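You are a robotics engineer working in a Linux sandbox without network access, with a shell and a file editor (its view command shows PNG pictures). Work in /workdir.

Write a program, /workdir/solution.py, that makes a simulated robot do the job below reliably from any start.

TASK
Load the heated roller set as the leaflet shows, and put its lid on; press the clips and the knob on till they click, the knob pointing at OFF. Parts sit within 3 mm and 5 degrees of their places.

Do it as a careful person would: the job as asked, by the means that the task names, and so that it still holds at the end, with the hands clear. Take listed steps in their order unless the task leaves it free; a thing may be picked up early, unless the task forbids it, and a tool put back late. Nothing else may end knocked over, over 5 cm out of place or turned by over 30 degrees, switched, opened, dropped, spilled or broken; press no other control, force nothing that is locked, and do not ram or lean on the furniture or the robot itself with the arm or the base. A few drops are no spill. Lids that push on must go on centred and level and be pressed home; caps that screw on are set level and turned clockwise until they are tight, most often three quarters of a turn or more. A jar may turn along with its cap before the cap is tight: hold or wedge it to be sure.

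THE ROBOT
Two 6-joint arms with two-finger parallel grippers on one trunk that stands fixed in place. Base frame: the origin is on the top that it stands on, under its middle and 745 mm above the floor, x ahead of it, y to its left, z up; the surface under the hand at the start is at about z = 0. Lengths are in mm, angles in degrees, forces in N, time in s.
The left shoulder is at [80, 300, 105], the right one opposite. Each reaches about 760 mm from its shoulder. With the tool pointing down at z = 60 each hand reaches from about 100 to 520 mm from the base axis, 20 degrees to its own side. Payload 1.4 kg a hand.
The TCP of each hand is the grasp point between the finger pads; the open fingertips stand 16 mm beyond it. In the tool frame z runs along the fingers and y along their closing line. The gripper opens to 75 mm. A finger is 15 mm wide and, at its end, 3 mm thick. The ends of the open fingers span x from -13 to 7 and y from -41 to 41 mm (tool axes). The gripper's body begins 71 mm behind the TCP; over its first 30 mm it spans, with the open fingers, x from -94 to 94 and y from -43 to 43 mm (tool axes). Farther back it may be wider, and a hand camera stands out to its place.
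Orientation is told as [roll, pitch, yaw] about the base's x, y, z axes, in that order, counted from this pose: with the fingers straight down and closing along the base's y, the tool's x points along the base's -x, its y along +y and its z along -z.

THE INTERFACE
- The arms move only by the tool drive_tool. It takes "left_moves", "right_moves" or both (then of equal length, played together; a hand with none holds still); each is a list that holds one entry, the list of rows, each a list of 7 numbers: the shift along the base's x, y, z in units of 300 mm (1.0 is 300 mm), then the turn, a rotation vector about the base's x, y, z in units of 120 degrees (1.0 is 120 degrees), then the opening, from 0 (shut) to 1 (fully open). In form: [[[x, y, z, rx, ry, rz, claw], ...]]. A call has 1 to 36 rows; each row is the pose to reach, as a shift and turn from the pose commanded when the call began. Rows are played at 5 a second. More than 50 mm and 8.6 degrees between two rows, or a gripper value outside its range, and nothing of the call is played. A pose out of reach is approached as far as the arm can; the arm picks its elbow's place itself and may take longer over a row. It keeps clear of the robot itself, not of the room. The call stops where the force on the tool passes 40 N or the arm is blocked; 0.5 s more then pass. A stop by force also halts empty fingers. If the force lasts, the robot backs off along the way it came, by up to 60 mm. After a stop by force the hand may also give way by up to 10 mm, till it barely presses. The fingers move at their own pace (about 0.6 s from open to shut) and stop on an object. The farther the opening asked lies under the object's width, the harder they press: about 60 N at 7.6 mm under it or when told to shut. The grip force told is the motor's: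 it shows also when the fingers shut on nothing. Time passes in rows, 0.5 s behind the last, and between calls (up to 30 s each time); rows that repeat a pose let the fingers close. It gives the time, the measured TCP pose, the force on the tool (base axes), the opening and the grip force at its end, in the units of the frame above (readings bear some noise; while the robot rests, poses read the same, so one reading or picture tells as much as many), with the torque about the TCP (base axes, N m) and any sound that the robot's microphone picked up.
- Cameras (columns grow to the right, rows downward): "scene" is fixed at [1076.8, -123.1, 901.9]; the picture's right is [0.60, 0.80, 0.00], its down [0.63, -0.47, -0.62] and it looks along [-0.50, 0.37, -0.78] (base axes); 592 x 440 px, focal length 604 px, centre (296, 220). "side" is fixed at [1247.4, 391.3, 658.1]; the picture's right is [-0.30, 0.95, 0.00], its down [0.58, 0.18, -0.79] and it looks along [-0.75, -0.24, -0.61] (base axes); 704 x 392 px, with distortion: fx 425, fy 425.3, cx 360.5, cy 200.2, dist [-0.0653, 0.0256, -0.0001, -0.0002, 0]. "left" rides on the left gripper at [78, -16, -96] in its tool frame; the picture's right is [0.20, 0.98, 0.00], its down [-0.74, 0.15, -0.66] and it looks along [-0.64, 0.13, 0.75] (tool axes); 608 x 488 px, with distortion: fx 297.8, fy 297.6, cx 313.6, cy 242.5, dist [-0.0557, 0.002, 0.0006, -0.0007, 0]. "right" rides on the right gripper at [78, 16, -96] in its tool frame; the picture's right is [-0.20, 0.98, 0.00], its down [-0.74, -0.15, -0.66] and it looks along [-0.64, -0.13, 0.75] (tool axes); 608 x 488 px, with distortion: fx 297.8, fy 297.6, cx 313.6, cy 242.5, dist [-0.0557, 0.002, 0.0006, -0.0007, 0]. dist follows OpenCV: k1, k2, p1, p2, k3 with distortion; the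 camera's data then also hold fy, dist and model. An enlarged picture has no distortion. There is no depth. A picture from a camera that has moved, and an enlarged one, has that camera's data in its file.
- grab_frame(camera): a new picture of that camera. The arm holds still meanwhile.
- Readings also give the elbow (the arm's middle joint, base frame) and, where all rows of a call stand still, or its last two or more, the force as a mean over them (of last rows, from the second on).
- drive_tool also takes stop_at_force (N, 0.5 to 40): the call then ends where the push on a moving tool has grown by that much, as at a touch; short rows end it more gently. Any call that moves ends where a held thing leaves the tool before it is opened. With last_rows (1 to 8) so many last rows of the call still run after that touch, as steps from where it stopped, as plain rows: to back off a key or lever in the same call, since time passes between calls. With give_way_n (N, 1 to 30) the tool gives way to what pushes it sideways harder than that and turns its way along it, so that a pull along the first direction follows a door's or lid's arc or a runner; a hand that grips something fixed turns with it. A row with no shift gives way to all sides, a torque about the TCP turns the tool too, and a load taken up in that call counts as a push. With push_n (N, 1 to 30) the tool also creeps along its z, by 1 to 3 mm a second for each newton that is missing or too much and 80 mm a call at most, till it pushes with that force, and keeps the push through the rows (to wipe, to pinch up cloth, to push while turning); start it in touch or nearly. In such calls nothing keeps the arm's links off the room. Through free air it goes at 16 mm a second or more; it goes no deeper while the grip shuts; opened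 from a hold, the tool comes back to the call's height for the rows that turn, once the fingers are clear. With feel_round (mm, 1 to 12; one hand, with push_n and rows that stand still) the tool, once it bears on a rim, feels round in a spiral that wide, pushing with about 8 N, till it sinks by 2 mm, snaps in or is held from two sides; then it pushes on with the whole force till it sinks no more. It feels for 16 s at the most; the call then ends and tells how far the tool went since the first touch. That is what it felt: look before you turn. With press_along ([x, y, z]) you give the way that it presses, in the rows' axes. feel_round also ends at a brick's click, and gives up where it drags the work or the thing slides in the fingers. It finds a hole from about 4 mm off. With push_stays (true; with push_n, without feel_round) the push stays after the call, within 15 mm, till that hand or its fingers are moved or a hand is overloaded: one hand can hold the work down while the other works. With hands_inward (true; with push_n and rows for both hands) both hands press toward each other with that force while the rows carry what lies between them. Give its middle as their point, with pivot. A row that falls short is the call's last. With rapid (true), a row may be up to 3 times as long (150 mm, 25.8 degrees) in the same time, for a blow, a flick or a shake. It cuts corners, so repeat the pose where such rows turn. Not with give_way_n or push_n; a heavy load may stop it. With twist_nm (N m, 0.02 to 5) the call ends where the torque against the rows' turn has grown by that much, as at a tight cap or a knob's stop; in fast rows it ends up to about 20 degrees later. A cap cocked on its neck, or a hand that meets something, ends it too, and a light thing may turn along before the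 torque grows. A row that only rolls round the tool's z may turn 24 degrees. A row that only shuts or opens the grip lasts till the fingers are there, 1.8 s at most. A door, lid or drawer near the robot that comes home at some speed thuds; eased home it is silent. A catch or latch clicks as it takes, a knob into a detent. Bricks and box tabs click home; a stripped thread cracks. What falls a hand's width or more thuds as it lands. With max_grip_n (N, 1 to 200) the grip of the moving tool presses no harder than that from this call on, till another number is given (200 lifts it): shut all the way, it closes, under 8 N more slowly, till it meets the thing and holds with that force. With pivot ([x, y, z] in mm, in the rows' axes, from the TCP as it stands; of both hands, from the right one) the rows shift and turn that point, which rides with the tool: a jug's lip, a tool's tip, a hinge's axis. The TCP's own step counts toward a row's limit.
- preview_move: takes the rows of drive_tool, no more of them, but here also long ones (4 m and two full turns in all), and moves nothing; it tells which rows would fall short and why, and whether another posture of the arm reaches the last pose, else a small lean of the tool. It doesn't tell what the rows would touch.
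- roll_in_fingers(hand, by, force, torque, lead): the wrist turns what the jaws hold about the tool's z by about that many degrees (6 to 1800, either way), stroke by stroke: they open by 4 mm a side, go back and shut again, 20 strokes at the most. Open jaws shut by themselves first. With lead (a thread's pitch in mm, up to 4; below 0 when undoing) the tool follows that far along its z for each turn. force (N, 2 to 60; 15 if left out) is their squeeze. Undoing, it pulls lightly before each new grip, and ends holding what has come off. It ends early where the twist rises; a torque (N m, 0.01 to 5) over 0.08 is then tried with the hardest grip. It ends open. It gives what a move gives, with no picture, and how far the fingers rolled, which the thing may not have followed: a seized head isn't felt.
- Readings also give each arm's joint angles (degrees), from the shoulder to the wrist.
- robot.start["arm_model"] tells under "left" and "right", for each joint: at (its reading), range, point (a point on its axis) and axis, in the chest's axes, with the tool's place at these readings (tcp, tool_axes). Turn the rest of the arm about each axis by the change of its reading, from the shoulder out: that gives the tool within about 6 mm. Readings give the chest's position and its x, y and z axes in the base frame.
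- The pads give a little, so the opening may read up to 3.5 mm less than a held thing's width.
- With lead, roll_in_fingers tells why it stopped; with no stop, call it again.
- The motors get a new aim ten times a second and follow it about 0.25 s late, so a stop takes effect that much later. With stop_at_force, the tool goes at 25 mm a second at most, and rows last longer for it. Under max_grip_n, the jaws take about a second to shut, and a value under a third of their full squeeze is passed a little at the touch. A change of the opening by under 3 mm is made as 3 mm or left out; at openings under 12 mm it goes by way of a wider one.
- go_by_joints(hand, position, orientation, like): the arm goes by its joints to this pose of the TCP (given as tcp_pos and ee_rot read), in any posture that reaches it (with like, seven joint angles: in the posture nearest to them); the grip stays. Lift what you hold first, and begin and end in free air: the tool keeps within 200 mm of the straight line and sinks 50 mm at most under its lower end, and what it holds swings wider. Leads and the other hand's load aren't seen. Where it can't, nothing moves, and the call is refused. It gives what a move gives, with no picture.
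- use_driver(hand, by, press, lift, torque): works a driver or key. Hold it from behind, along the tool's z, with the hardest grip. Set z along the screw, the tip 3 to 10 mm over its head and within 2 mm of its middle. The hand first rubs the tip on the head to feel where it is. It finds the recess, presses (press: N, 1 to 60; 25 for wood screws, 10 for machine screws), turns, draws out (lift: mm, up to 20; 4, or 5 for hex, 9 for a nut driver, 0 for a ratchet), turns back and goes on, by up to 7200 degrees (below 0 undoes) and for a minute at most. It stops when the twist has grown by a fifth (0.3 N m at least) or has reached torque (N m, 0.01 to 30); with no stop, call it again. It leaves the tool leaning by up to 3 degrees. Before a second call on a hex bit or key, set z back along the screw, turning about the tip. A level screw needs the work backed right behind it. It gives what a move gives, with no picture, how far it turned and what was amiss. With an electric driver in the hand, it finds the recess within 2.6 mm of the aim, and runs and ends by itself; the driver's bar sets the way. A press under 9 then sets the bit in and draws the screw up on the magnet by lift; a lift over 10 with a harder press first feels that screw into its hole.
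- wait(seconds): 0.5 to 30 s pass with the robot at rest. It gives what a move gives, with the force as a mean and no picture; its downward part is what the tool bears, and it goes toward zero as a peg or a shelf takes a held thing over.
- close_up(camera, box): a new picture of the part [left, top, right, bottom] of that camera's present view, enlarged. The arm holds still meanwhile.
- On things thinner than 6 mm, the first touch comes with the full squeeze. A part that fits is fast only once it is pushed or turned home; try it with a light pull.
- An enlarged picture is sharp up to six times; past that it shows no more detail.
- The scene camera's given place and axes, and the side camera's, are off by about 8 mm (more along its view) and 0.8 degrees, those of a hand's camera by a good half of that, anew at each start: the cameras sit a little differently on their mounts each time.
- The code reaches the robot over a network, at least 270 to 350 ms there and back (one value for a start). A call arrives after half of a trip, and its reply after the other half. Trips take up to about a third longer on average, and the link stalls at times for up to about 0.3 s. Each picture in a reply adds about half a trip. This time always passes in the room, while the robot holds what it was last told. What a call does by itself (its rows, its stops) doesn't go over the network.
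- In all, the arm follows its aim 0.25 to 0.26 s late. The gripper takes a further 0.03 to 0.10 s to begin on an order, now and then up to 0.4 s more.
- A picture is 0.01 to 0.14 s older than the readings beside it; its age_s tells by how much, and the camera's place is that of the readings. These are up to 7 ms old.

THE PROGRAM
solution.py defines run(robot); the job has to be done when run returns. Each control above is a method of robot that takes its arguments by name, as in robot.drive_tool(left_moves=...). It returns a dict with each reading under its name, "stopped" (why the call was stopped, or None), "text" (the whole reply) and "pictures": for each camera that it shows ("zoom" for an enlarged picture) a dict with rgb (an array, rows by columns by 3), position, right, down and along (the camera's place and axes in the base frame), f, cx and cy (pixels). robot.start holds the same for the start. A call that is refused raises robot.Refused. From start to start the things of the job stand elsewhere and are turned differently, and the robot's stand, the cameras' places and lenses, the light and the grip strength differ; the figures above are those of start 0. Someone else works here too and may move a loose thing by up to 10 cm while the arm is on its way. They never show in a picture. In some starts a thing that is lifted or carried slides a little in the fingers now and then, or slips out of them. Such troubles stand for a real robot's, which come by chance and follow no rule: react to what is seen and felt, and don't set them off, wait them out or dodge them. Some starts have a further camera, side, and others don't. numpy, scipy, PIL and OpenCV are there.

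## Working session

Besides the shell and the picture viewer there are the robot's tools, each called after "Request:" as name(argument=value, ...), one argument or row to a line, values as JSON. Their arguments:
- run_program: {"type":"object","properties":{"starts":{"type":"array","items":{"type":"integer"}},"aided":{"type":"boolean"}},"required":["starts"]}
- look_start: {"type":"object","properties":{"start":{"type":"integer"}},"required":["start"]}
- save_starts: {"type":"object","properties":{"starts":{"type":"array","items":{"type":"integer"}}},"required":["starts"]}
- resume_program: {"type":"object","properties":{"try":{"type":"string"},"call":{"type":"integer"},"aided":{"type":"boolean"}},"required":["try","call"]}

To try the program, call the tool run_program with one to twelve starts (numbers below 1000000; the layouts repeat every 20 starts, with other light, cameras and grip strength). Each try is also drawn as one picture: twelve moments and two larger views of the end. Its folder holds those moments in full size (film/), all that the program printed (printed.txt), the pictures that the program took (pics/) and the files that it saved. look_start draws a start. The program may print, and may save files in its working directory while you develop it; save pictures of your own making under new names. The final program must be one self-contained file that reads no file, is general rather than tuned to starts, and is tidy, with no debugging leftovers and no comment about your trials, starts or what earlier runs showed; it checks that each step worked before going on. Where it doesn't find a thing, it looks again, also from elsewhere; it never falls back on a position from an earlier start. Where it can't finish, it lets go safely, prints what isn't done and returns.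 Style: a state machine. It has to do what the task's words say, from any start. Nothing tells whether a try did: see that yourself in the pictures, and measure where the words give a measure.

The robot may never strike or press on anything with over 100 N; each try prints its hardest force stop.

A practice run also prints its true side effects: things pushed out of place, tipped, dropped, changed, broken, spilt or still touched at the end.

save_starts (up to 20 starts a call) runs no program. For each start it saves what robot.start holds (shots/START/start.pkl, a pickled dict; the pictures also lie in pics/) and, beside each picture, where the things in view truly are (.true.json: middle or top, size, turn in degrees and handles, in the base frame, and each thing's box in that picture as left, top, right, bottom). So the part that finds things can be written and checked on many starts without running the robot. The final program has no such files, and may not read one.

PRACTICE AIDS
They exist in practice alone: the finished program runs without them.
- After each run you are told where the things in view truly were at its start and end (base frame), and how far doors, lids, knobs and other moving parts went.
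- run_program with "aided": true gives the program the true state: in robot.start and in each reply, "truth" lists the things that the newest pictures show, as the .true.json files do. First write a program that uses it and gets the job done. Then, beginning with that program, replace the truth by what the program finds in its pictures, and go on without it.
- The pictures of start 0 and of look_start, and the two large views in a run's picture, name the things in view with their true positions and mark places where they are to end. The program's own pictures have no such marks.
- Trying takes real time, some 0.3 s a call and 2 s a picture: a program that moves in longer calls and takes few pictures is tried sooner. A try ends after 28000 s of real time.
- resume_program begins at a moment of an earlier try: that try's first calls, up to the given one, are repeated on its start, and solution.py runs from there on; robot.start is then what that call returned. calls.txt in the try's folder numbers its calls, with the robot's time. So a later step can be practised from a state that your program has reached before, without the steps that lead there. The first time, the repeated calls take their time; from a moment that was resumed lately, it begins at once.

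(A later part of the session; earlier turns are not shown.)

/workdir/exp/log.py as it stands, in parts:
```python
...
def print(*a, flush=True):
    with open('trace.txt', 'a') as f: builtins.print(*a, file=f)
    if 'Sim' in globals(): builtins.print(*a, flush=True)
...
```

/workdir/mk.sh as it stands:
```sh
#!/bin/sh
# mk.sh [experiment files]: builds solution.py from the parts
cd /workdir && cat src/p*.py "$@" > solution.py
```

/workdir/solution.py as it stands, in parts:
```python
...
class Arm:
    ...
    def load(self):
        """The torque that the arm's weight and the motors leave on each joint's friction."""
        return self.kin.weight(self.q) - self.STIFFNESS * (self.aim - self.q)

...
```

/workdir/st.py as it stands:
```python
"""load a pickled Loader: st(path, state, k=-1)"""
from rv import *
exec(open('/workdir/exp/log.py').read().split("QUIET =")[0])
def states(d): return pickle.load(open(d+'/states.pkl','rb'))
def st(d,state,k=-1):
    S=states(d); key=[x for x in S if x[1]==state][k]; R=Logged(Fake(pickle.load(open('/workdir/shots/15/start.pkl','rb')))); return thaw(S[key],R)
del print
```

```bash
cd /workdir && cat src/p7_task.py
```

```text
class Job:
    """One part to be put on its seat, which is given in the heater's axes.

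    On its way there it may be used for some strokes that draw the lid nearer.
    """

    def __init__(self, make, seat, strokes=0):
        self.make, self.seat, self.strokes = make, Pose(seat), strokes
        self.name = make().name
        self.effort = self.misses = 0


class Loader:
    """The state machine. Each state is a method that returns the next one.

    find_heater -> calibrate -> search, and then for each part:
    choose -> approach -> grasp -> carry -> align -> insert -> release -> (press ->) verify.
    A part that cannot go on as it is held goes from carry to set_down and back to choose.
    The first roller goes from carry to hook and back, till the lid is in reach.
    The lid goes from choose by stretch to grasp, and ends in check_lid.
    From choose, pull_heater fetches a far heater nearer, tell_ends looks at a fallen roller,
    and make_room picks something to set down elsewhere if the part cannot be taken.
    A state that is interrupted is followed by recover, or by find_heater if the heater is lost.
    """

    MAX_EFFORT, TROUBLE_EFFORT, ELBOW_ROOM = 160, 10, 105
    BENCH = range(120, 921, 40), range(-60, 341, 40), [MAT]
    # Where the camera looks for parts: x, y, heading, lean, distance.
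    SPOTS = [(480, 280, -70, 10, 230), (630, 280, -55, 30, 230), (800, 180, -20, 32, 440),
             (320, 240, -70, 0, 230), (240, 240, -90, 0, 230), (240, 110, -90, 0, 230),
             (330, 110, -70, 0, 230), (450, 40, -40, 20, 230)]

    def __init__(self, robot):
        self.pilot = Pilot(robot)
        self.arm, self.hand, self.heater = self.pilot.arm, self.pilot.hand, self.pilot.heater
        self.things = self.pilot.things
        self.jobs = ([Job(partial(Roller, size), post) for size in range(3)
                      for post in Heater.POSTS[size][::-1]]
                     + [Job(Clip, slot) for slot in Heater.SLOTS]
                     + [Job(Knob, Heater.SPINDLE), Job(Lid, Heater.LID_SEAT)])
        self.job.strokes = 6
        self.part = self.grasp_pose = None
        self.calibrated = False
        self.searches = self.spin = self.gap = 0
        self.pulls = 2

    @property
    def job(self):
        return self.jobs[0]

    @property
    def seat(self):
        return self.heater @ self.job.seat

    @property
    def offset(self):
        """Where the part is, from its seat."""
        return self.seat.local(self.part.place)

    @property
    def overreach(self):
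        """By how much the seat lies farther out than the arm can put a part with ease."""
        return norm((self.seat.place - self.pilot.kin.base)[:2]) - 664

    def loose(self, name=None):
        return [thing for thing in self.things if isinstance(thing, Part) and not thing.carrier
                and name in (None, thing.name)]

    def run(self, state):
        while self.jobs and self.job.effort < self.MAX_EFFORT:
            self.job.effort += 1
            state = self.attempt(state)
        if self.pilot.held:
            self.attempt(self.set_down)
        if self.pilot.held:
            self.attempt(self.put_down)
        self.attempt(self.withdraw)
        if self.jobs:
            print("Not done:", ", ".join(job.name for job in self.jobs))

    def attempt(self, state):
        try:
            return state()
        except (Interrupted, self.pilot.robot.Refused, ValueError, cv2.error) as trouble:
            print(f"{state.__name__}: {trouble}")
            for job in self.jobs[:1]:
                job.effort += self.TROUBLE_EFFORT
            lost = isinstance(trouble, HeaterLost) or not self.calibrated
            return self.find_heater if lost else self.recover

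    # Finding things

    def find_heater(self):
        pilot, calibration = self.pilot, self.pilot.calibration
        seated = [thing.hold.place for thing in self.things if thing.carrier is self.heater]
        filled = [[int(any(norm(post - place) < 1 for place in seated)) for post in row]
                  for row in Heater.POSTS]
        for heading, reach in ((-20, 400), (-20, 340), (5, 400), (-45, 400), (-20, 460)):
            place = pilot.kin.base + turn(2, heading) @ [reach, 0, 240 if seated else 190]
            pilot.go(Pose(place, hand_axes(heading, 22)))
            view, before = pilot.picture(), calibration.x.copy()
            score, calibration.x[calibration.HEATER] = find_heater(view, filled)
            pilot.place_view(view)
            if score > 0.15 and pilot.refit(view, 30):
                if self.heater not in self.things:
                    self.things.append(self.heater)
                return self.recover if self.calibrated else self.calibrate
            calibration.x = before
            pilot.place_view(view)
        raise HeaterLost("the heater is not to be seen")

    def calibrate(self):
        """Looks at the posts from all sides, which shows how hand and camera truly lie."""
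        for x, heading, lean, distance in (
                (20, -40, 20, 260), (0, -85, 15, 240), (60, -30, 45, 280), (90, -10, 55, 230),
                (0, 10, 25, 250), (-30, 40, 15, 230), (-70, -10, 5, 230)):
            view = self.pilot.look_at(self.heater.world([x, 0, 50]), heading, lean, distance)
            self.mind_heater(view)
        self.calibrated = True
        return self.search

    def mind_heater(self, view):
        """Looks at the heater from above if a view should have shown it and did not."""
        if view.heater_due and not view.heater_seen:
            self.check_heater()

    def check_heater(self):
        if not self.pilot.look_at(self.heater.world([10, 0, 50]), -22, 18, 260).heater_seen:
            raise HeaterLost("the heater is not where it was")

    def search(self):
        """Looks over the bench till it has seen all the parts that are still to go on.

        A lost lid stands tall, so the hand then keeps higher.
        """
        spots = self.SPOTS
        if self.part:
            spots = sorted(spots, key=lambda spot: norm(self.part.place[:2] - spot[:2]))
        swing, views = (0, 35, -30)[self.searches % 3], []
        nearest = 380 if self.job.make is Lid else 0
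        self.searches += 1
        for x, y, heading, lean, distance in spots:
            view = self.pilot.look_at(np.array([x, y, 30]), heading + swing, lean + abs(swing) / 3,
                                      max(distance, nearest))
            views.append(view)
            self.review(view)
            for job in {job.name: job for job in self.missing()}.values():
                self.discover(view, job.make, *self.BENCH)
            self.mind_heater(view)
            if not self.missing():
                break
        for view, size in product(views, range(3)):
            if any(job.name == Roller(size).name for job in self.missing()):
                self.discover(view, partial(FallenRoller, size), *self.BENCH)
        if self.job.make is Lid and self.missing():
            x, y, z = self.seat.place
            view = self.pilot.look_at(self.seat.place + 60 * Z, swing - 20, 20, 330)
            self.discover(view, Lid, [x], [y], [z, z + Roller.HEIGHT])
        if not self.loose(self.job.name):
            raise Interrupted(f"no {self.job.name} was found")
        return self.choose

    def missing(self):
        return [job for job in self.jobs
                if len(self.loose(job.name)) < sum(other.name == job.name for other in self.jobs)]

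    def discover(self, view, make, *grid):
        """Adds the parts of one kind that a view shows standing near the places of a grid."""
        probe, found, tiles = make(), [], np.array(list(product(*grid)))
        reach = np.minimum(probe.RANGE, 4 * (view.place[2] - tiles[:, 2] - probe.bounds[1, 2]))
        near = norm(tiles - view.place) < reach
        for tile in tiles[near & view.shows(tiles + probe.bounds.mean(0))]:
            if probe.hunt(view, tile, 20, probe.CELL, probe.TURN_STEP) > 0.2:
                found.append((probe.refine(view), probe + 0))
        for _, pose in sorted(found, key=lambda item: -item[0]):
            part = make()
            part.move_to(pose)
            if all(thing.distances(part.world(part.skin)).min() > -3 for thing in self.things):
                fitting, in_sight = part.fit([view], self.things, reach=0.75 * part.CELL)
                if fitting > 0.7 and in_sight > 0.6:
                    self.things.append(part)

    def locate(self, view, part):
        """Fits a loose part; tells whether it is there, or None if it is hidden."""
        before, standing = part + 0, part.axes[2, 2] > 0.99
        if standing:
            height = MAT if part.place[2] < MAT + 6 else part.place[2]
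            part.move_to(Pose([*part.place[:2], height], turn(2, bearing(part.axes[:, 0]))))
        level = part + 0
        fitting, in_sight = part.fit([view], self.things)
        if standing and fitting < 0.85 and in_sight > 0.6:
            first = part + 0
            part.move_to(level)
            part.refine(view)
            rival = part.fit([view], self.things)
            if rival[0] > max(fitting + 0.1, 0.68) and rival[1] > 0.6:
                return True
            part.move_to(first)
        if fitting > 0.55 and in_sight > 0.35:
            return True
        part.move_to(before)
        return False if in_sight > 0.7 and fitting < 0.35 else None

    def review(self, view):
        """Forgets the loose parts that are no longer where they were; tells whether all are."""
        gone = [part for part in self.loose() if norm(part.place - view.place) < part.RANGE - 90
                and self.locate(view, part) is False]
        for part in gone:
            self.things.remove(part)
        return not gone

    def forget(self, why):
        """Drops the part from what is known, so that it is searched for."""
        if self.part in self.things:
            self.things.remove(self.part)
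        raise Interrupted(f"the {self.part.name} {why}")

    def confirm(self, view):
        """Makes sure that a view shows the part and its neighbours where they were."""
        if not self.review(view):
            raise Interrupted("things are not where they were")
        if not self.locate(view, self.part):
            self.forget("is not where it was")

    def tell_ends(self):
        """Finds out which way a fallen roller lies: its top has a white dot, its foot a bore."""
        pilot, fallen = self.pilot, self.part
        outward = bearing(fallen.middle - pilot.kin.base)
        along = outward + wrap(bearing(fallen.axes[:, 2]) - outward, 180)
        marks = np.vstack([circle(0 * Z, radius, 8, ANY)[:, :3]
                           for radius in (1.5, fallen.radius - 2.5)])
        for heading, lean in product(along + np.array([0, 30, -30]), (15, 40)):
            self.confirm(pilot.look_at(fallen.middle, heading, lean, 190))
            view = pilot.picture(fallen.middle, 60)
            ends = [fallen, fallen @ Pose(fallen.HEIGHT * Z, turn(1, 180))]
            near, far = sorted(ends, key=lambda end: end.local(view.place)[2])
            eye, spots = near.local(view.place), near.world(marks)
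            if -eye[2] > 0.3 * norm(eye) and fallen.in_sight(spots, view, self.things).all():
                whiteness = view.sample(view.rgb, view.pixels(spots)).min(-1)
                centre, face = np.median(whiteness.reshape(2, -1), 1)
                self.take_for(Roller(fallen.colour), far if centre > 1.2 * face else near)
                return self.choose
        return self.make_room

    def take_for(self, part, pose):
        """Puts another description of the part in the place of the present one."""
        part.move_to(pose)
        self.things[self.things.index(self.part)] = self.part = part

    # Fetching a part

    def putting_scores(self, part):
        """How well each of a part's grasps does at the seat, in the best of its like turns."""
        grasps, spins, _ = part.grasps()
        if self.job.strokes:
            return 30 * (abs(grasps.axes[..., 2, 2] + np.cos(np.radians(30))) < 0.02)
        before = part + 0
        part.move_to(self.seat + -200 * Z)
        scores = self.pilot.rate((self.seat + part.DEPTHS[1] * Z) @ grasps,
                                 part.HOVER + 5 - part.DEPTHS[1], part.width + part.RELEASE)
        part.move_to(before)
        alike = (spins[0][:, None] - spins[0]) % part.SYMMETRY == 0
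        return np.where(alike, scores[:, None], -100).max(-1)

    def best_grasp(self, part, putting, gap=16):
        """The score and pose of the best grasp among those with a putting score."""
        grasps, _, drawbacks = part.grasps()
        usable = putting > 0
        grasps = grasps[usable]
        rise = 110 if isinstance(part, Lid) and part.place[2] < Heater.DECK - 10 else 38
        taking = self.pilot.rate(part @ grasps, rise, part.width + gap)
        if not (taking > 0).any():
            return 0, None
        eyes = (part @ grasps + 15 * Z).world(self.pilot.calibration.mount_place)
        hidden = np.any([shaded(other.local(eyes * 0 + part.middle), other.local(eyes),
                                other.solids, 6) for other in self.things if other is not part], 0)
        scores = (taking > 0) * (80 + taking + (putting - drawbacks)[usable] - 10 * hidden)
        return scores.max(), grasps[scores.argmax()]

    def pick(self, parts):
        """Picks the part and the grasp that leave most room where it lies and where it goes.

        Tells whether there is any grasp.
        """
        direct = self.putting_scores(parts[0])
        for self.gap, putting in product((16, 8), (direct, np.ones_like(direct))):
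            choices = [(*self.best_grasp(part, putting, self.gap), part) for part in parts]
            score, self.grasp_pose, self.part = max(choices, key=lambda choice: choice[0])
            if score:
                break
        return score > 0

    def choose(self):
        """A part that sits badly on the heater comes first, and one that has fallen over last."""
        parts = self.loose(self.job.name)
        if not parts:
            return self.search
        if self.overreach > 0 and self.pulls:
            return self.pull_heater
        parts = ([part for part in parts if part.place[2] > Heater.DECK - 10]
                 or [part for part in parts if part.axes[2, 2] > 0.5] or parts)
        for self.part in parts:
            if isinstance(self.part, FallenRoller):
                return self.tell_ends
        if self.pick(parts):
            return self.approach
        return self.stretch if isinstance(self.part, Lid) else self.make_room

    def make_room(self):
        """Takes a fallen roller in a tight place any way it can, or else a part's neighbour."""
        if isinstance(self.part, Roller) and self.part.axes[2, 2] < 0.5:
            for by_ends in (False, True):
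                self.take_for(FallenRoller(self.part.colour, by_ends), self.part)
                if self.pick([self.part]):
< truncated lines 317-436 >
...pose is None:
            self.job.strokes = 0
            return self.carry
        pilot.go(pose + 14 * Z)
        pilot.settle(pose, self.part.hold.place, within=2.5, tries=3, height=0.7)
        way = stroke / norm(stroke)
        pilot.slide(pose + stroke, speed=6, push=1.6 * way - 0.9 * Z)
        lid.place = lid.place + stroke - 10 * way
        pilot.slide(self.hand + (5 * Z - 14 * way))
        pilot.rise(135)
        return self.carry

    def stretch(self):
        """Reaches for a far lid. If it is too far, the last roller comes off to hook it anew."""
        pilot = self.pilot
        lid = self.part = self.sight_lid()
        pose, lack = self.plan_pinch(lid)
        if lack > 50:
            roller = [thing for thing in self.things if isinstance(thing, Roller)][-1]
            self.jobs.insert(0, Job(partial(Roller, roller.colour), roller.hold.place, 4))
            roller.attach(None)
            self.jobs[1].effort += 3 * self.TROUBLE_EFFORT
            return self.choose
        self.arm.opening = lid.width + 16
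        pilot.travel(pilot.calibration.solve(pose)[0] - 18 * SHOULDER + 38 * WRIST)
        self.confirm(pilot.look())
        pose, lack = self.plan_pinch(lid)
        if lack > 50:
            return self.stretch
        pilot.go(pose + 14 * Z)
        if pilot.settle(pose, Hand.TIP * Z, within=3, tries=6, height=0.8) > 6:
            raise Interrupted("the hand does not come to its place")
        return self.grasp

    # Carrying a part

    def grasp(self):
        pilot, part = self.pilot, self.part
        pilot.grip(0)
        if not part.width - part.GIVE < self.arm.width < part.width + 4:
            raise Interrupted(f"the fingers did not close on the {part.name}")
        part.squeeze(self.hand)
        self.arm.payload = part.weight
        pilot.slide(self.hand + 25 * Z)
        return self.carry

    def check_hold(self, view):
        """Measures how the part lies between the fingers, taking it as unmoved if that fits.

        The less of it is seen, the better any other pose has to fit.
        """
        part = self.part
        if self.arm.width < part.width - part.GIVE:
            raise Interrupted(f"the {part.name} slipped out")
        if part.bounds[1, 2] < 40:
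            view = self.pilot.picture(part.middle, 28)
        before, best, found = part + 0, 0, None
        near, far = [1.5, 0.7, 1.5, 0.6, 1.2, part.TWIST], [6, 1.5, 6, 1, 10, 3 * part.TWIST]
        for spread, reach, slid in ((near, 3, 0), (far, 10, 0), (far, 10, 9), (far, 10, 18)):
            part.move_to(before + -slid * Z)
            fitting, seen = part.fit([view], self.things, np.array(spread), self.hand.axes, reach)
            score = fitting if spread is near else fitting - 0.12 / np.clip(seen, 0.25, 0.8)
            if fitting > 0.55 and score > best:
                best, found = score, part + 0
            if best > 0.76:
                break
        part.move_to(found or before)
        part.attach(self.hand)
        if part.held_badly or not (found or isinstance(part, Lid)):
            raise Interrupted(f"the {part.name} is not between the fingers as it should be")

    def rests(self):
        """Where the part may be set down on the mat, away from any roller that has fallen over.

        A roller that is held flat rests on its side. The lid needs room to be lifted again,
        and may also rest across the rollers.
        """
        part = self.part
        spots = np.array(list(product(range(215, 381, 20), range(50, 300, 33), range(0, 360, 20))))
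        rests = Pose(spots * [1, 1, 0] + MAT * Z, turn(2, spots[:, 2]))
        for other in self.loose():
            if other.axes[2, 2] < 0.5:
                rests = rests[norm(rests.place - other.middle) > self.ELBOW_ROOM + 10]
        flat = isinstance(part, Roller) and abs(part.hold.axes[2, 2]) < 0.45
        if flat or isinstance(part, FallenRoller):
            return rests @ part.on_its_side @ Pose(axes=turn(2, -bearing(part.hold.axes[2])))
        if not isinstance(part, Lid):
            return rests
        skins = rests.world(part.skin[:, None])
        rests = rests[(self.pilot.leaflet.distances(skins).min(0) > 38)
                      & (skins[..., 1].max(0) < max(self.BENCH[1]))]
        top = self.heater @ Pose([Heater.LID_SEAT + [0, -6, Roller.HEIGHT]] * 2, turn(2, [90, -90]))
        return Pose(np.r_[rests.place, top.place], np.r_[rests.axes, top.axes])

    def retaking(self, twin, rest, putting):
        """The score of the best grasp that a twin of the held part would allow on a rest."""
        twin.move_to(rest)
        self.things.append(twin)
        score = self.best_grasp(twin, putting)[0]
        self.things.remove(twin)
        return score

    def set_down(self):
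        """Puts the part down to take it anew, if it can in a way that brings it to its seat."""
        pilot, part, rests = self.pilot, self.part, self.rests()
        poses = rests @ part.hold.inverse() + 20 * Z
        q = pilot.calibration.solve(poses)[0]
        easy = (q[:, 0] < 58) & (q[:, 2] < 146) & (abs(q[:, 4] - 90) < 58)
        scores = np.zeros(len(q))
        scores[easy] = pilot.rate(poses[easy] + -6 * Z, 30, part.width + 16, loaded=True)
        twin = Roller(part.colour) if isinstance(part, Roller) else type(part)()
        direct, order = self.putting_scores(twin), np.argsort(-scores)[:(scores > 0).sum()]
        for putting in (direct, np.ones_like(direct)):
            retakes = ((self.retaking(twin, rests[i], putting), i) for i in order)
            choices = list(islice(((score + scores[i], i) for score, i in retakes if score), 15))
            for _, i in sorted(choices, reverse=True):
                if pilot.route(q[i]):
                    return self.lower(rests[i])
        raise Interrupted(f"there is no room to set the {part.name} down")

    def lower(self, rest):
        pilot, part = self.pilot, self.part
        pose = rest @ part.hold.inverse()
        pilot.go(pose + 20 * Z)
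        pilot.settle(pose + 10 * Z, part.hold.place, 2, 2, part.LEVER)
        pilot.slide(pose + -1 * Z, speed=6)
        self.let_go(16)
        part.move_to(Pose([*part.place[:2], rest.place[2]], rest.axes))
        pilot.rise(part.clear_level)
        self.review(pilot.look_at(part.middle, bearing(part.place - pilot.kin.base), 0, 280))
        return self.choose

    def let_go(self, gap):
        if self.arm.payload:
            self.arm.payload = 0.0
            self.pilot.drive([self.arm.q])
        self.part.attach(None)
        self.pilot.grip(self.arm.width + gap + 1.5)

    # Putting it on

    def tool_for(self, height, spin_by=None):
        """The tool pose that holds the part upright at a height over its seat.

        After each miss it lies a little farther aside, on a spiral.
        """
        axes = turn(2, self.spin if spin_by is None else spin_by)
        aside = 1.1 * np.sqrt(self.job.misses % 9) * turn(2, 137.5 * self.job.misses) @ X
        return self.seat @ Pose(aside + height * Z, axes) @ self.part.hold.inverse()

    def settle_at(self, height, within, tries):
        part = self.part
        return self.pilot.settle(self.tool_for(height), part.hold.place, within, tries, part.LEVER)

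    def carry(self):
        pilot, part = self.pilot, self.part
        if part.held_badly or part.name != self.job.name:
            return self.set_down
        if self.job.strokes:
            return self.hook
        spins = np.arange(0, 360, part.SYMMETRY)
        scores = pilot.rate(self.tool_for(part.DEPTHS[1], spins), part.HOVER - part.DEPTHS[1],
                            part.width + part.RELEASE)
        if scores.max() < 0:
            return self.set_down
        self.spin = spins[scores.argmax()]
        if isinstance(part, Lid):
            over = pilot.calibration.solve(self.tool_for(part.HOVER))[0]
            return self.align if pilot.route(over) else self.set_down
        over = self.tool_for(part.HOVER + 16)
        back = over.axes[:, 2] * [1, 1, 0]
        pilot.go(over + -100 * back * norm(back))
        view = pilot.look()
        self.check_hold(view)
        self.mind_heater(view)
        return self.align

    def align(self):
        pilot, part = self.pilot, self.part
        pilot.go(self.tool_for(part.HOVER))
        self.check_hold(pilot.look())
        for height in part.STOPS:
            self.settle_at(self.offset[2] - 4, 2, 2)
            pilot.slide(self.tool_for(height))
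            if self.offset[2] > height + 9:
                return self.release
            self.check_hold(pilot.look())
        if self.settle_at(part.ENTRY + 3.5, 0.45 + 0.45 * part.LEVER, 7) > 2 + 2 * part.LEVER:
            raise Interrupted("the hand does not come to its place")
        return self.insert

    def insert(self):
        pilot, part = self.pilot, self.part
        self.arm.clicked = False
        heights = np.arange(part.DEPTHS[0], part.DEPTHS[1] + 1, 2.0)
        roomy = pilot.rate(self.tool_for(0) + heights[:, None] * Z, 0, part.width + part.RELEASE)
        self.settle_at(part.ENTRY - 5, 0, 1)
        pilot.slide(self.tool_for(min(heights[roomy > 0], default=heights[-1])), speed=8)
        pilot.calibration.doubt_heater(0.3)
        if isinstance(part, Lid):
            return self.release
        if self.offset[2] > part.ENGAGED or norm(self.offset[:2]) > 9:
            self.job.misses += 1
            pilot.slide(self.hand + (part.HOVER - self.offset[2]) * Z)
            if self.job.misses % 3 == 0:
                self.check_heater()
                return self.carry
            return self.align
        if isinstance(part, Knob):
            self.push_home(self.hand + (1 - self.offset[2]) * Z)
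        return self.release

    def push_home(self, pose):
        """Presses toward a pose, harder and harder and rocking at last, till it clicks."""
        for force, rock in ((12, 0), (22, 0), (31, 0), (38, 0), (38, 2), (38, -2), (43, 0)):
            q = self.pilot.calibration.solve(pose @ Pose(axes=turn(1, rock)))[0]
            if self.arm.clicked or self.arm.follow([q], -force * Z):
                break
        self.pilot.drive([self.arm.q])

    def release(self):
        part, level = self.part, self.part.clear_level
        self.let_go(part.RELEASE)
        if isinstance(part, Lid):
            self.pilot.rise(level)
            return self.check_lid
        part.move_to(self.seat)
        part.attach(self.heater)
        self.pilot.rise(max(level, part.clear_level))
        return self.press if part.CLICKS and not self.arm.clicked else self.verify

    def press(self):
        """Takes the part anew, with the hand nearly upright, and presses it home."""
        pilot, part = self.pilot, self.part
        self.arm.opening = part.width + 6
        pilot.go(self.seat @ part.PRESS + 22 * Z)
        pilot.look()
        if not self.is_seated(pilot.picture(part.middle, 35), 6):
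            return self.verify
        pose = self.seat @ part.PRESS
        pilot.settle(pose + 15 * Z, within=0.9, tries=3)
        pilot.slide(pose, speed=6)
        if self.hand.place[2] > pose.place[2] + 7:
            raise Interrupted(f"a finger landed on the {part.name}")
        pilot.grip(0)
        if abs(self.arm.width - part.width) > 5:
            raise Interrupted(f"the fingers did not close on the {part.name}")
        self.push_home(pose)
        if not self.arm.clicked:
            raise Interrupted(f"the {part.name} did not click")
        return self.release

    def is_seated(self, view, within=4):
        """Whether a view shows the part on its seat, give or take some mm."""
        part = self.part
        part.move_to(self.seat)
        fitting, in_sight = part.fit([view], self.things, np.array([1.5, 1.5, 4, 1.5, 1.5, 3]))
        swing = norm(spin_of(self.seat.axes.T @ part.axes))
        return fitting > 0.55 and in_sight > 0.3 and abs(self.offset).max() < within and swing < 8

    def verify(self):
        """Looks whether the part sits on its seat; one that sits askew is taken anew."""
        pilot, part, views = self.pilot, self.part, []
        for heading in (None, -50, 10, -20):
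            pilot.sync()
            view = pilot.look() if heading is None else pilot.look_at(part.middle, heading, 20, 180)
            views.append(pilot.picture(part.middle, 28) if isinstance(part, Knob) else view)
            if self.is_seated(views[-1], 4 if self.arm.clicked or not part.CLICKS else 6):
                return self.press if part.CLICKS and not self.arm.clicked else self.next_job
        part.attach(None)
        for rise in np.arange(0, part.ENTRY + 10, 10):
            part.move_to(self.seat + rise * Z)
            fitting, in_sight = part.fit(views[1:], self.things, np.array([5, 5, 6, 10, 10, 10]),
                                         reach=10)
            if fitting > 0.7 and in_sight > 0.8:
                return self.choose
        self.forget("is not on its seat")

    def check_lid(self):
        """Measures from two sides how the lid sits; unless it sits well it is taken anew."""
        pilot, lid = self.pilot, self.part
        views = [pilot.look_at(self.seat.place + 50 * Z, heading, 15, 300) for heading in (-70, 20)]
        for view in views:
            self.locate(view, lid)
        fitting, _ = lid.fit(views, self.things, np.array([4, 4, 4, 2, 2, 3]))
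        if fitting < 0.55:
            self.forget("is not where it was let go")
        if self.offset[2] > 2.2 or lid.axes[2, 2] < np.cos(np.radians(1.5)):
            return self.choose
        lid.move_to(Pose([*lid.place[:2], Heater.DECK], turn(2, bearing(lid.axes[:, 0]))))
        lid.fit(views, self.things, np.array([3, 3, 0.5, 0.15, 0.15, 2]))
        if norm(self.offset[:2]) > (2 if self.job.effort < self.MAX_EFFORT / 2 else 2.8):
            return self.choose
        return self.next_job

    def next_job(self):
        self.jobs.pop(0)
        self.part = None
        return self.choose

    # Troubles and the end

    def recover(self):
        pilot, part = self.pilot, self.part
        if pilot.held and self.arm.width > part.width - part.GIVE:
            pilot.rise(130)
            return self.carry
        if pilot.held and isinstance(part, Roller) and norm(self.offset[:2]) < 5:
            part.move_to(self.seat)
            part.attach(self.heater)
        elif pilot.held:
            self.things.remove(part)
        self.arm.payload = 0.0
        pilot.grip(max(self.arm.opening, self.arm.width + 6))
        pilot.rise(135)
        return self.verify if part in self.things and part.carrier else self.search

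    def put_down(self):
        self.pilot.sink()
        self.let_go(16)

    def withdraw(self):
        self.pilot.grip(max(self.arm.opening, self.arm.width + 6))
        self.pilot.rise(170)
        self.pilot.go(Pose(self.pilot.kin.base + [300, 0, 220], hand_axes(-10, 15)))


def run(robot):
    loader = Loader(robot)
    loader.run(loader.find_heater)
```

```bash
cd /workdir && sed -n 80,200p exp/log.py; sed -n 310,440p src/p7_task.py; ls runs | tail -15
```

```text
spy(Loader, 'push_home', lambda s, r, pose: ('pushed', s.arm.force, s.hand.place - pose.place, s.arm.clicked))
spy(Pilot, 'settle', lambda s, r, *a: ('    settled %.1f' % r,))
def truth(robot, word, low=-99):
    for d in robot.log[::-1]:
        if 'truth' in d: return [(t['centre'], t['yaw'], t['tilt']) for t in d['truth'] if word in t['name'] and t['centre'][2] > low]
def script(loader, state): loader.run(getattr(loader, state))
def run(robot):
    try:
        if RESUME:
            name, call, state = RESUME; first = pickle.load(open('/workdir/shots/%s/start.pkl' % 15, 'rb'))
            robot = Logged(robot, call); robot.start = dict(first, **{k: v for k, v in robot.start.items() if k != 'pictures'})
            loader = thaw(pickle.load(open('/workdir/runs/%s/states.pkl' % name, 'rb'))[call, state], robot); traced(robot, Loader)
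            script(loader, state)
        else:
            robot = Logged(robot); traced(robot, Loader); loader = Loader(robot); loader.run(loader.find_heater); TROUBLES.append('left %d' % len(loader.jobs))
    except Exception: print(traceback.format_exc()); builtins.print(traceback.format_exc()[-300:])
    finally: robot.save(); builtins.print('t', robot.time, 'troubles', TROUBLES)

    def make_room(self):
        """Takes a fallen roller in a tight place any way it can, or else a part's neighbour."""
        if isinstance(self.part, Roller) and self.part.axes[2, 2] < 0.5:
            for by_ends in (False, True):
                self.take_for(FallenRoller(self.part.colour, by_ends), self.part)
                if self.pick([self.part]):
                    return self.approach
        stuck = self.part
        for other in sorted(self.loose(), key=lambda other: norm(other.middle - stuck.middle))[1:]:
            near = norm(other.middle - stuck.middle) < self.ELBOW_ROOM
            if near and not isinstance(other, Lid) and self.pick([other]):
                return self.approach
        self.part = stuck
        self.forget("is out of reach")

    def approach(self):
        pilot, part, planned = self.pilot, self.part, self.part + 0
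        self.arm.opening = part.width + self.gap
        pilot.go(part @ self.grasp_pose + 38 * Z)
        self.confirm(pilot.look())
        change = planned.inverse() @ part
        if norm(change.place) > 6 or norm(spin_of(change.axes)) > 8:
            return self.choose
        if self.gap < 16:
            pilot.settle(part @ self.grasp_pose + 28 * Z, within=1, tries=3)
        pilot.slide(part @ self.grasp_pose)
        if not self.review(pilot.look()):
            raise Interrupted("things are not where they were")
        pilot.settle(part @ self.grasp_pose, within=1.3, tries=3)
        return self.grasp

    # Things that lie far

    def pull_heater(self):
        """Draws the heater a little toward the robot by the nearest post on its middle line."""
        pilot, post = self.pilot, Pose(Heater.POSTS[PINK, 0] + 34 * Z)
        self.pulls -= 1
        self.arm.opening, leans = 30, np.arange(40, 65, 4)
        grips = post @ Pose(np.zeros((len(leans), 3)), hand_axes(0, leans))
        scores = pilot.rate(self.heater @ grips, 36, self.arm.opening)
        if scores.max() < 0:
            return self.choose
        grip = grips[(scores + 0.5 * leans * (scores > 0)).argmax()]
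        pilot.go(self.heater @ grip + 36 * Z)
        self.mind_heater(pilot.look())
        pilot.slide(self.heater @ grip)
        pilot.settle(self.heater @ grip, within=1.5, tries=2)
        pilot.grip(0)
        start = self.hand.place
        try:
            pilot.drag(-min(self.overreach + 16, 35) * self.heater.axes[:, 0])
        finally:
            pilot.calibration.shift_heater(self.hand.place - start)
            pilot.grip(30)
        pilot.rise(135)
        self.check_heater()
        return self.choose

    def sight_lid(self):
        """Looks behind the heater for the lid."""
        for heading in (-15, 5, -35):
            known = self.loose(Lid.name)
            spot = known[0].middle if known else self.heater.world([275, 60, 50])
            view = self.pilot.look_at(spot, heading, 36, 380)
            if self.pilot.held:
                self.check_hold(view)
            self.review(view)
            if not self.loose(Lid.name):
                self.discover(view, Lid, *(k + np.arange(-120, 121, 40) for k in spot[:2]), [MAT])
            for lid in self.loose(Lid.name):
                if self.locate(view, lid):
                    return lid
        raise Interrupted("the lid is not to be seen")

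    def plan_pinch(self, lid):
        """The best pose for taking the lid's handle by the fingertips, and what it lacks.

        The camera then hangs low before the lid, and needs room beside the heater.
        """
        pilot = self.pilot
        lean, swing, depth = np.transpose(list(product(range(60, 87, 2), range(-25, 11, 5),
                                                       (11, 8, 5, 2))))
        axes = hand_axes(bearing(lid.place - pilot.kin.base) + swing, lean)
        poses = Pose(lid.world(Lid.NECK * Z) + (depth - Hand.TIP)[:, None] * axes[..., 2], axes)
        q, short = pilot.calibration.solve(poses)
        gone = [part for part in self.loose() if part is not lid]
        room = pilot.room(q, lid.width + 16, loaded=False, without=gone)
        lack = (np.maximum(11 - depth, 0) + 0.7 * np.maximum(40 - q[:, 2], 0)
                + np.maximum(12 - room, 0) + 100 * ((short > 0.1) | (room < 2)))
        best = (lack + 0.03 * abs(swing) + 0.03 * lean).argmin()
        return poses[best], lack[best]

    def plan_hook(self, lid):
        """The tool pose that lays the held roller beside the lid's handle, and the stroke.

        The stroke goes sideways and as far inward as the slanted roller can draw the handle.
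        """
        pilot, roller = self.pilot, self.part
        inward, aside, _ = self.heater.world(Lid.PARKING) - lid.place
        aside = aside if aside > max(15, -1.5 * inward) else -45
        stroke = np.array([np.clip(inward, -0.5 * abs(aside), 0), aside, 0])
        skew, slope, roll, overlap, lift = np.transpose(list(product(
            (0, 6, 12, 18), (8, 16, 24), range(0, 360, 10), (18, 12, 6), (2, 6))))
        along = turn(2, bearing(stroke) - np.sign(aside) * (skew + 90))
        feet = lid.place + (along @ np.c_[overlap, np.full(len(lift), -np.sign(aside) * 38),
                                          Lid.TOP + roller.radius + lift][..., None])[..., 0]
        poses = Pose(feet, along @ turn(1, slope - 90) @ turn(2, roll)) @ roller.hold.inverse()
        stroke += 10 * stroke / norm(stroke)
        (q, short), (end, end_short) = (pilot.calibration.solve(poses + k * stroke) for k in (0, 1))
        fine = np.flatnonzero(np.maximum(short, end_short) < 0.1)
        if not len(fine):
            return None, None
        room = np.minimum(pilot.room(q[fine], loaded=False), pilot.room(end[fine], without=[lid]))
        scores = (np.interp(room, (0, 6, 14), (-40, -5, 0)) + 0.6 * np.minimum(q[fine, 2], 44)
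                  + (0.8 * overlap - 0.3 * skew - 0.1 * slope - 0.4 * lift)[fine])
        best = fine[scores.argmax()]
        return (poses[best], stroke) if room[scores.argmax()] > 1 else (None, None)

    def hook(self):
        """Draws the lid into easy reach by its handle, with the held roller as a hook."""
        pilot = self.pilot
        self.job.strokes -= 1
        lid = self.sight_lid()
        lack = self.plan_pinch(lid)[1]
        pose, stroke = self.plan_hook(lid) if lack > 8 - self.job.strokes else (None, None)
        if pose is None:
            self.job.strokes = 0
            return self.carry
        pilot.go(pose + 14 * Z)
        pilot.settle(pose, self.part.hold.place, within=2.5, tries=3, height=0.7)
029_start54
029_start57
029_start59
030_start51
030_start54
030_start57
030_start60
030_start61
030_start63
030_start65
030_start66
030_start68
030_start69
030_start75
030_start78
```

```bash
cd /workdir && python3 -c "
import pickle
s=pickle.load(open('runs/030_start65/states.pkl','rb'))
print([k for k in s if 235<=k[0]<=300])
" && grep -n -E '^\[2[3-9][0-9] |: ' runs/030_start65/trace.txt | sed -n 1,40p && sed -i "s/^RESUME = .*/RESUME = ('030_start65', 265, 'choose')/" exp/log.py && ./mk.sh exp/log.py && grep -n '^RESUME' solution.py
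```

```text
[(236, 'insert'), (238, 'release'), (240, 'verify'), (241, 'choose'), (241, 'approach'), (246, 'grasp'), (248, 'carry'), (250, 'align'), (257, 'insert'), (259, 'release'), (261, 'verify'), (262, 'choose'), (262, 'tell_ends'), (265, 'choose'), (265, 'recover'), (267, 'search'), (283, 'choose'), (283, 'tell_ends'), (286, 'choose'), (286, 'recover'), (288, 'search')]
175:STOPPED 200 stopped in row 6 (left hand): the held thing left the tool; the commanded pose is now the measured one
176:grasp: the arm was stopped: stopped in row 6 (left hand): the held thing left the tool; the commanded pose is now the measured one
196:[230 494s] align
200:[236 505s] insert
203:[238 510s] release
204:[240 513s] verify
208:[241 513s] choose
209:[241 513s] approach
213:[246 524s] grasp
214:[248 528s] carry
217:[250 533s] align
221:[257 546s] insert
224:[259 550s] release
225:[261 554s] verify
229:[262 554s] choose
230:[262 554s] tell_ends
232:[265 559s] choose
233:choose: the medium roller is out of reach
234:[265 559s] recover
235:[267 564s] search
245:[283 600s] choose
246:[283 600s] tell_ends
248:[286 607s] choose
249:choose: the medium roller is out of reach
250:[286 607s] recover
251:[288 613s] search
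264:choose: the medium roller is out of reach
279:choose: the medium roller is out of reach
295:choose: the medium roller is out of reach
310:choose: the medium roller is out of reach
325:choose: the medium roller is out of reach
342:choose: the medium roller is out of reach
357:choose: the medium roller is out of reach
372:choose: the medium roller is out of reach
389:choose: the medium roller is out of reach
391:Not done: medium roller, small roller, small roller, small roller, small roller, clip, clip, clip, clip, knob, lid
2177:RESUME = ('030_start65', 265, 'choose')
```

Request:
resume_program(
  try="030_start65",
  call=265,
  aided=true,
)

```text
start 65: the program ran to its end; ended at 1539 s after 489 calls; force stops 2, the hardest at 40 N; side effects: none; picture: runs/031_start65/film.png
truly, at the start (base frame, mm): roller heater middle [544.0, 125.0, 53.0], turned 179.0 degrees; large roller middle [341.0, 268.0, 40.0], turned 179.0 degrees; large roller middle [274.0, 203.0, 40.0], turned 179.0 degrees; large roller middle [208.0, 138.0, 40.0], turned 179.0 degrees; roller lid middle [820.0, 162.0, 57.0], turned -91.0 degrees; large roller middle [339.0, 70.0, 40.0], turned 179.0 degrees; medium roller middle [275.0, 269.0, 40.0], turned 179.0 degrees; medium roller middle [208.0, 204.0, 40.0], turned 179.0 degrees; medium roller middle [339.0, 136.0, 40.0], turned 179.0 degrees; medium roller middle [273.0, 71.0, 40.0], turned 179.0 degrees; small roller middle [209.0, 270.0, 40.0], turned 179.0 degrees; small roller middle [340.0, 202.0, 40.0], turned 179.0 degrees; small roller middle [274.0, 137.0, 40.0], turned 179.0 degrees; small roller middle [207.0, 72.0, 40.0], turned 179.0 degrees; roller clip middle [666.0, 269.0, 27.0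], turned -176.0 degrees; roller clip middle [606.0, 269.0, 27.0], turned 171.0 degrees
truly, at the end (base frame, mm): roller heater middle [545.0, 125.0, 53.0], turned 179.0 degrees; large roller middle [661.0, 71.0, 82.0], turned 160.0 degrees; large roller middle [608.0, 72.0, 82.0], turned 135.0 degrees; large roller middle [504.0, 73.0, 82.0], turned 104.0 degrees; roller lid middle [584.0, 126.0, 99.0], turned -1.0 degrees; large roller middle [556.0, 73.0, 82.0], turned 148.0 degrees; medium roller middle [661.0, 124.0, 82.0], turned -119.0 degrees; medium roller middle [556.0, 125.0, 82.0], turned -118.0 degrees; medium roller middle [505.0, 126.0, 82.0], turned 98.0 degrees; medium roller middle [609.0, 124.0, 82.0], turned 140.0 degrees; small roller middle [505.0, 177.0, 82.0], turned -115.0 degrees; small roller middle [609.0, 176.0, 82.0], turned 175.0 degrees; small roller middle [661.0, 176.0, 82.0], turned -155.0 degrees; small roller middle [557.0, 177.0, 82.0], turned -131.0 degrees; roller clip middle [427.0, 157.0, 69.0], turned 179.0 degrees; roller clip middle [427.0, 123.0, 69.0], turned 179.0 degrees
t 1538.3 troubles ['the arm was stopped: stopped in row 5 (left ', 'the arm was stopped: stopped in row 5 (left ', 'the hand does not come to its place']
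```

```bash
cd /workdir && grep -v -E '^\s+(look|fit|settled)' runs/031_start65/trace.txt | sed -n 1,90p | cut -c1-170
```

```text
[265 0s] choose
[265 0s] make_room
[265 0s] approach
STOPPED 272 stopped in row 5 (left hand): the force on the tool passed its limit at 40 N (the readings are from after the stop); the commanded pose is now the measured on
approach: the arm was stopped: stopped in row 5 (left hand): the force on the tool passed its limit at 40 N (the readings are from after the stop); the commanded pose is 
[272 577s] recover
[274 581s] search
[278 589s] choose
[278 589s] tell_ends
[281 596s] choose
[281 596s] make_room
[281 596s] approach
STOPPED 289 stopped in row 5 (left hand): the force on the tool passed its limit at 40 N (the readings are from after the stop); the commanded pose is now the measured on
approach: the arm was stopped: stopped in row 5 (left hand): the force on the tool passed its limit at 40 N (the readings are from after the stop); the commanded pose is 
[289 616s] recover
[291 620s] search
[295 627s] choose
[295 627s] tell_ends
[298 634s] choose
[298 634s] make_room
[298 634s] approach
[305 651s] grasp
[307 656s] carry
[307 656s] set_down
[314 677s] choose
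[314 677s] tell_ends
[317 682s] choose
[317 682s] approach
[322 693s] grasp
[324 698s] carry
[326 704s] align
[332 716s] insert
inserted align [ 6.  -0.9 51. ]
[335 723s] align
[339 730s] insert
inserted release [ 4.3  0.3 28.5]
[341 734s] release
[343 738s] verify
seated medium roller False [0. 0. 0.] [0. 0. 0.]
seated medium roller True [-1.8  2.1  1.7] [0.2 0.  0. ]
[346 743s] choose
[346 743s] approach
[348 747s] choose
[348 747s] approach
[350 751s] choose
[350 751s] approach
[356 761s] grasp
[358 765s] carry
[360 769s] align
align: the hand does not come to its place
[369 786s] recover
[370 788s] carry
[372 791s] align
[381 809s] insert
inserted release [-0.4  0.  13.4]
[383 813s] release
[385 817s] verify
seated small roller True [-1.8  0.4  0.4] [0.1 0.7 0. ]
[386 817s] choose
[386 817s] approach
[392 830s] grasp
[394 834s] carry
[396 838s] align
[403 851s] insert
inserted release [ 0.1 -0.3 17.8]
[405 856s] release
[407 859s] verify
seated small roller True [-2.7  0.1  0.7] [-0.3  0.3 -0. ]
[408 859s] choose
[408 859s] approach
[410 865s] choose
[410 865s] approach
[412 868s] choose
[412 868s] approach
[416 875s] grasp
[418 879s] carry
[420 884s] align
[429 901s] insert
inserted release [ 0.2 -0.1 17.9]
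[431 906s] release
[433 909s] verify
seated small roller True [-2.8  0.5  1.4] [-0. -0.  0.]
[434 909s] choose
[434 909s] approach
[440 922s] grasp
[442 926s] carry
[444 931s] align
[451 944s] insert
inserted release [-0.2 -0.8 17.9]
[453 949s] release
```

View /workdir/runs/031_start65/film.png

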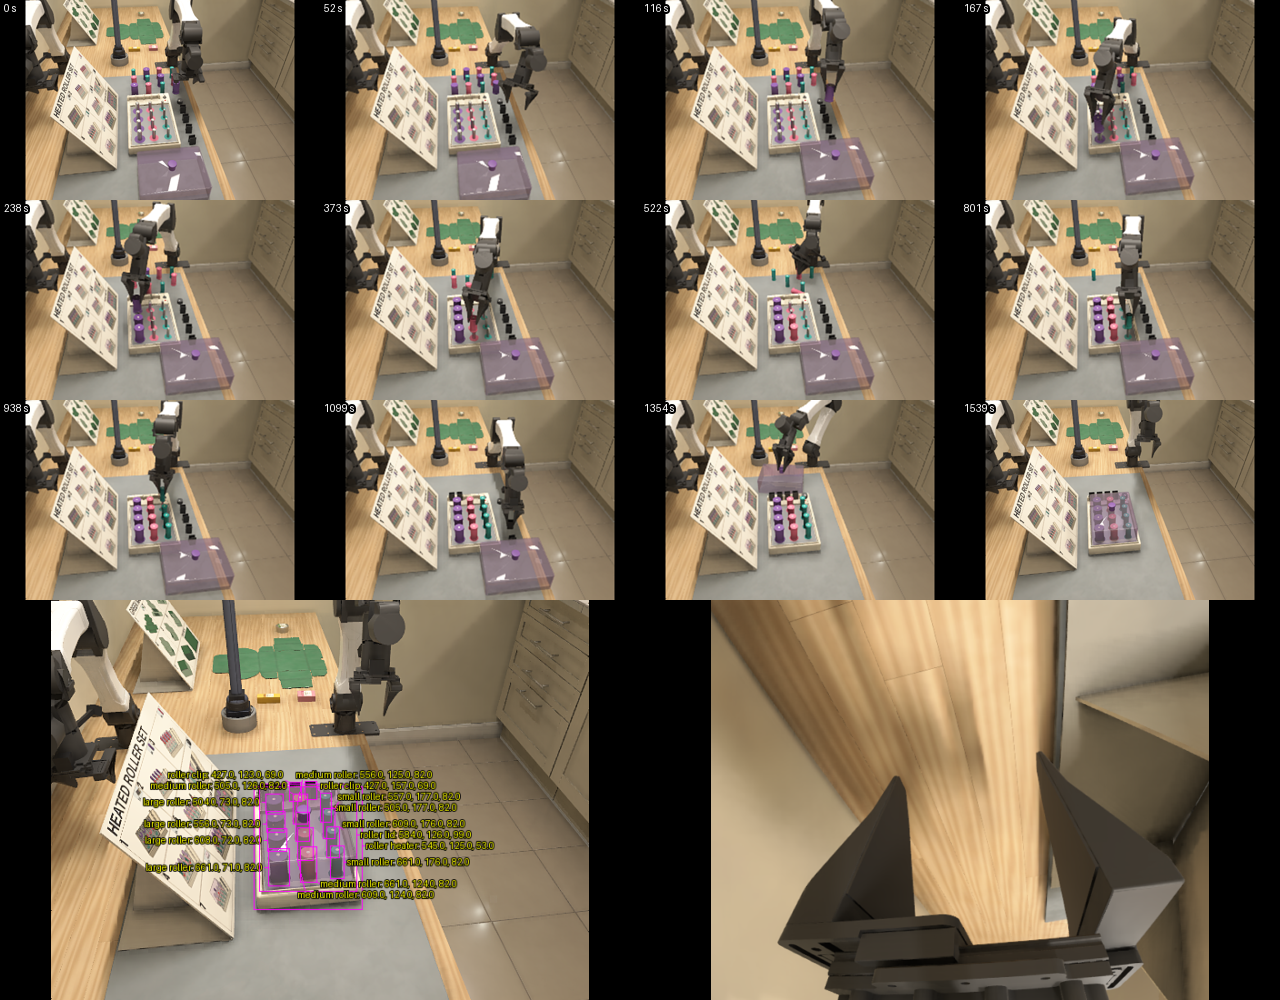

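```bash
cd /workdir && sed -n 1,75p runs/031_start65/trace.txt | cut -c1-150; ls runs/031_start65/pics | head -30; cat k21.py | head -30
```

```text
[265 0s] choose
[265 0s] make_room
[265 0s] approach
  look #267  seen at [353.7 183.6  73.2] lean 51 heading -42
    settled 1.0
  look #270   at [352.7 183.3  53.4] lean 52 heading -44
STOPPED 272 stopped in row 5 (left hand): the force on the tool passed its limit at 40 N (the readings are from after the stop); the commanded pose is
approach: the arm was stopped: stopped in row 5 (left hand): the force on the tool passed its limit at 40 N (the readings are from after the stop); th
[272 577s] recover
[274 581s] search
  look #278  seen at [314.6 130.7 139.3] lean 10 heading -106
[278 589s] choose
[278 589s] tell_ends
  look #280 due seen at [358.5 171.9  98.9] lean 15 heading 47
[281 596s] choose
[281 596s] make_room
[281 596s] approach
  look #283   at [352.5 183.1  67.2] lean 50 heading -43
    settled 1.1
  look #287   at [351.8 182.   52.4] lean 53 heading -45
STOPPED 289 stopped in row 5 (left hand): the force on the tool passed its limit at 40 N (the readings are from after the stop); the commanded pose is
approach: the arm was stopped: stopped in row 5 (left hand): the force on the tool passed its limit at 40 N (the readings are from after the stop); th
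[289 616s] recover
[291 620s] search
  look #295 due seen at [306.9 119.5 141.9] lean 7 heading -74
[295 627s] choose
[295 627s] tell_ends
  look #297 due seen at [358.9 173.9 102.2] lean 16 heading 44
[298 634s] choose
[298 634s] make_room
[298 634s] approach
  look #300  seen at [353.6 183.6  70.4] lean 51 heading -42
    settled 1.1
  look #303   at [352.3 182.4  31.2] lean 50 heading -44
    settled 1.5
[305 651s] grasp
[307 656s] carry
[307 656s] set_down
    settled 0.7
  look #314   at [245.3 233.5 144.6] lean 1 heading -174
[314 677s] choose
[314 677s] tell_ends
  look #316 due seen at [260.2 238.2 103.2] lean 16 heading 43
[317 682s] choose
[317 682s] approach
  look #319   at [270.4 264.5  66.1] lean 35 heading -136
  look #321   at [271.4 262.2  27.4] lean 34 heading -138
    settled 1.5
[322 693s] grasp
[324 698s] carry
  look #326 due seen at [428.6 155.6 169.9] lean 56 heading -21
    fit medium roller [436.9 153.6 116.5] 1.00 0.47 moved [ 0.6  0.6 -0.9]
[326 704s] align
  look #328 due seen at [497.2 135.  151.4] lean 56 heading -20
    fit medium roller [505.  132.8  98. ] 1.00 0.40 moved [ 0.  -0.1  0. ]
    settled 0.7
[332 716s] insert
    settled 1.1
inserted align [ 6.  -0.9 51. ]
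[335 723s] align
  look #337 due seen at [494.8 135.1 154.2] lean 55 heading -21
    fit medium roller [498.2 134.9 101.6] 1.00 0.40 moved [-4.   1.6  0.9]
    settled 0.5
[339 730s] insert
    settled 2.7
inserted release [ 4.3  0.3 28.5]
[341 734s] release
[343 738s] verify
  look #344 due seen at [500.4 130.6 192.8] lean 59 heading -19
    fit medium roller [505.5 130.8  51.2] 0.00 0.18 moved [0. 0. 0.]
seated medium roller False [0. 0. 0.] [0. 0. 0.]
  look #346 due seen at [493.4 132.9 150.4] lean 20 heading -52
    fit medium roller [503.8 132.8  52.9] 0.91 0.89 moved [-1.8  2.1  1.7]
seated medium roller True [-1.8  2.1  1.7] [0.2 0.  0. ]
[346 743s] choose
307_zoom.json
307_zoom.png
309_zoom.json
309_zoom.png
312_zoom.json
312_zoom.png
321_zoom.json
321_zoom.png
323_zoom.json
323_zoom.png
324_zoom.json
324_zoom.png
326_zoom.json
326_zoom.png
330_zoom.json
330_zoom.png
339_zoom.json
339_zoom.png
341_zoom.json
341_zoom.png
342_zoom.json
342_zoom.png
344_zoom.json
344_zoom.png
348_zoom.json
348_zoom.png
359_zoom.json
359_zoom.png
362_zoom.json
362_zoom.png
from st import *
np.set_printoptions(precision=1,suppress=True,linewidth=200,sign=' ')
# truth of the moving thing of a kind between calls, against belief
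for a in sys.argv[1:]:
    run,x,y,word=a.split(':'); x=int(x); y=int(y)
    L=pickle.load(open(f'runs/{run}/log.pkl','rb')); print(run); S=states('runs/'+run); names={k[0]:k[1] for k in S}
    for i in range(x,y+1):
        key=max([k for k in S if k[0]<=i],key=lambda k:(k[0],list(S).index(k))); ld=thaw(S[key],Logged(Fake(pickle.load(open('/workdir/shots/15/start.pkl','rb')))))
        cal=ld.pilot.calibration; kin=ld.pilot.kin; H=ld.heater
        Hs=[t for l in L[:i] for t in l.get('truth',[]) if t['name']=='roller heater'][-1]; Ht=Pose([*Hs['centre'][:2],0],turn(2,wrap(Hs['yaw']-180)))
        l=L[i]; s=''
        if 'left_joint angles' in l:
            q=np.array(l['left_joint angles'])[kin.USED]; h=cal.tool(q); s='tcp %s lean %.0f head %.0f w %s F %s'%(H.local(h.place),np.degrees(np.arccos(-h.axes[2,2])),bearing(h.axes[:,2]),l['left_gripper_width'],l['left_contact_force'])
            if ld.part is not None and ld.part.carrier is ld.hand: 
                p=h@ld.part.hold; s+=' bel %s tilt %s'%(H.local(p.world(ld.part.bounds.mean(0))),p.axes[:2,2]*57.3)
        ref=H.local(ld.part.middle) if ld.part is not None else np.zeros(3)
        T=sorted([t for t in l.get('truth',[]) if word in t['name']],key=lambda t:norm(Ht.local(np.array(t['centre']))-ref))
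        print(i,key[1][:6],l['call'][:5],s,'| true',T and (Ht.local(np.array(T[0]['centre'])),T[0]['tilt']),l.get('heard') or '')
```

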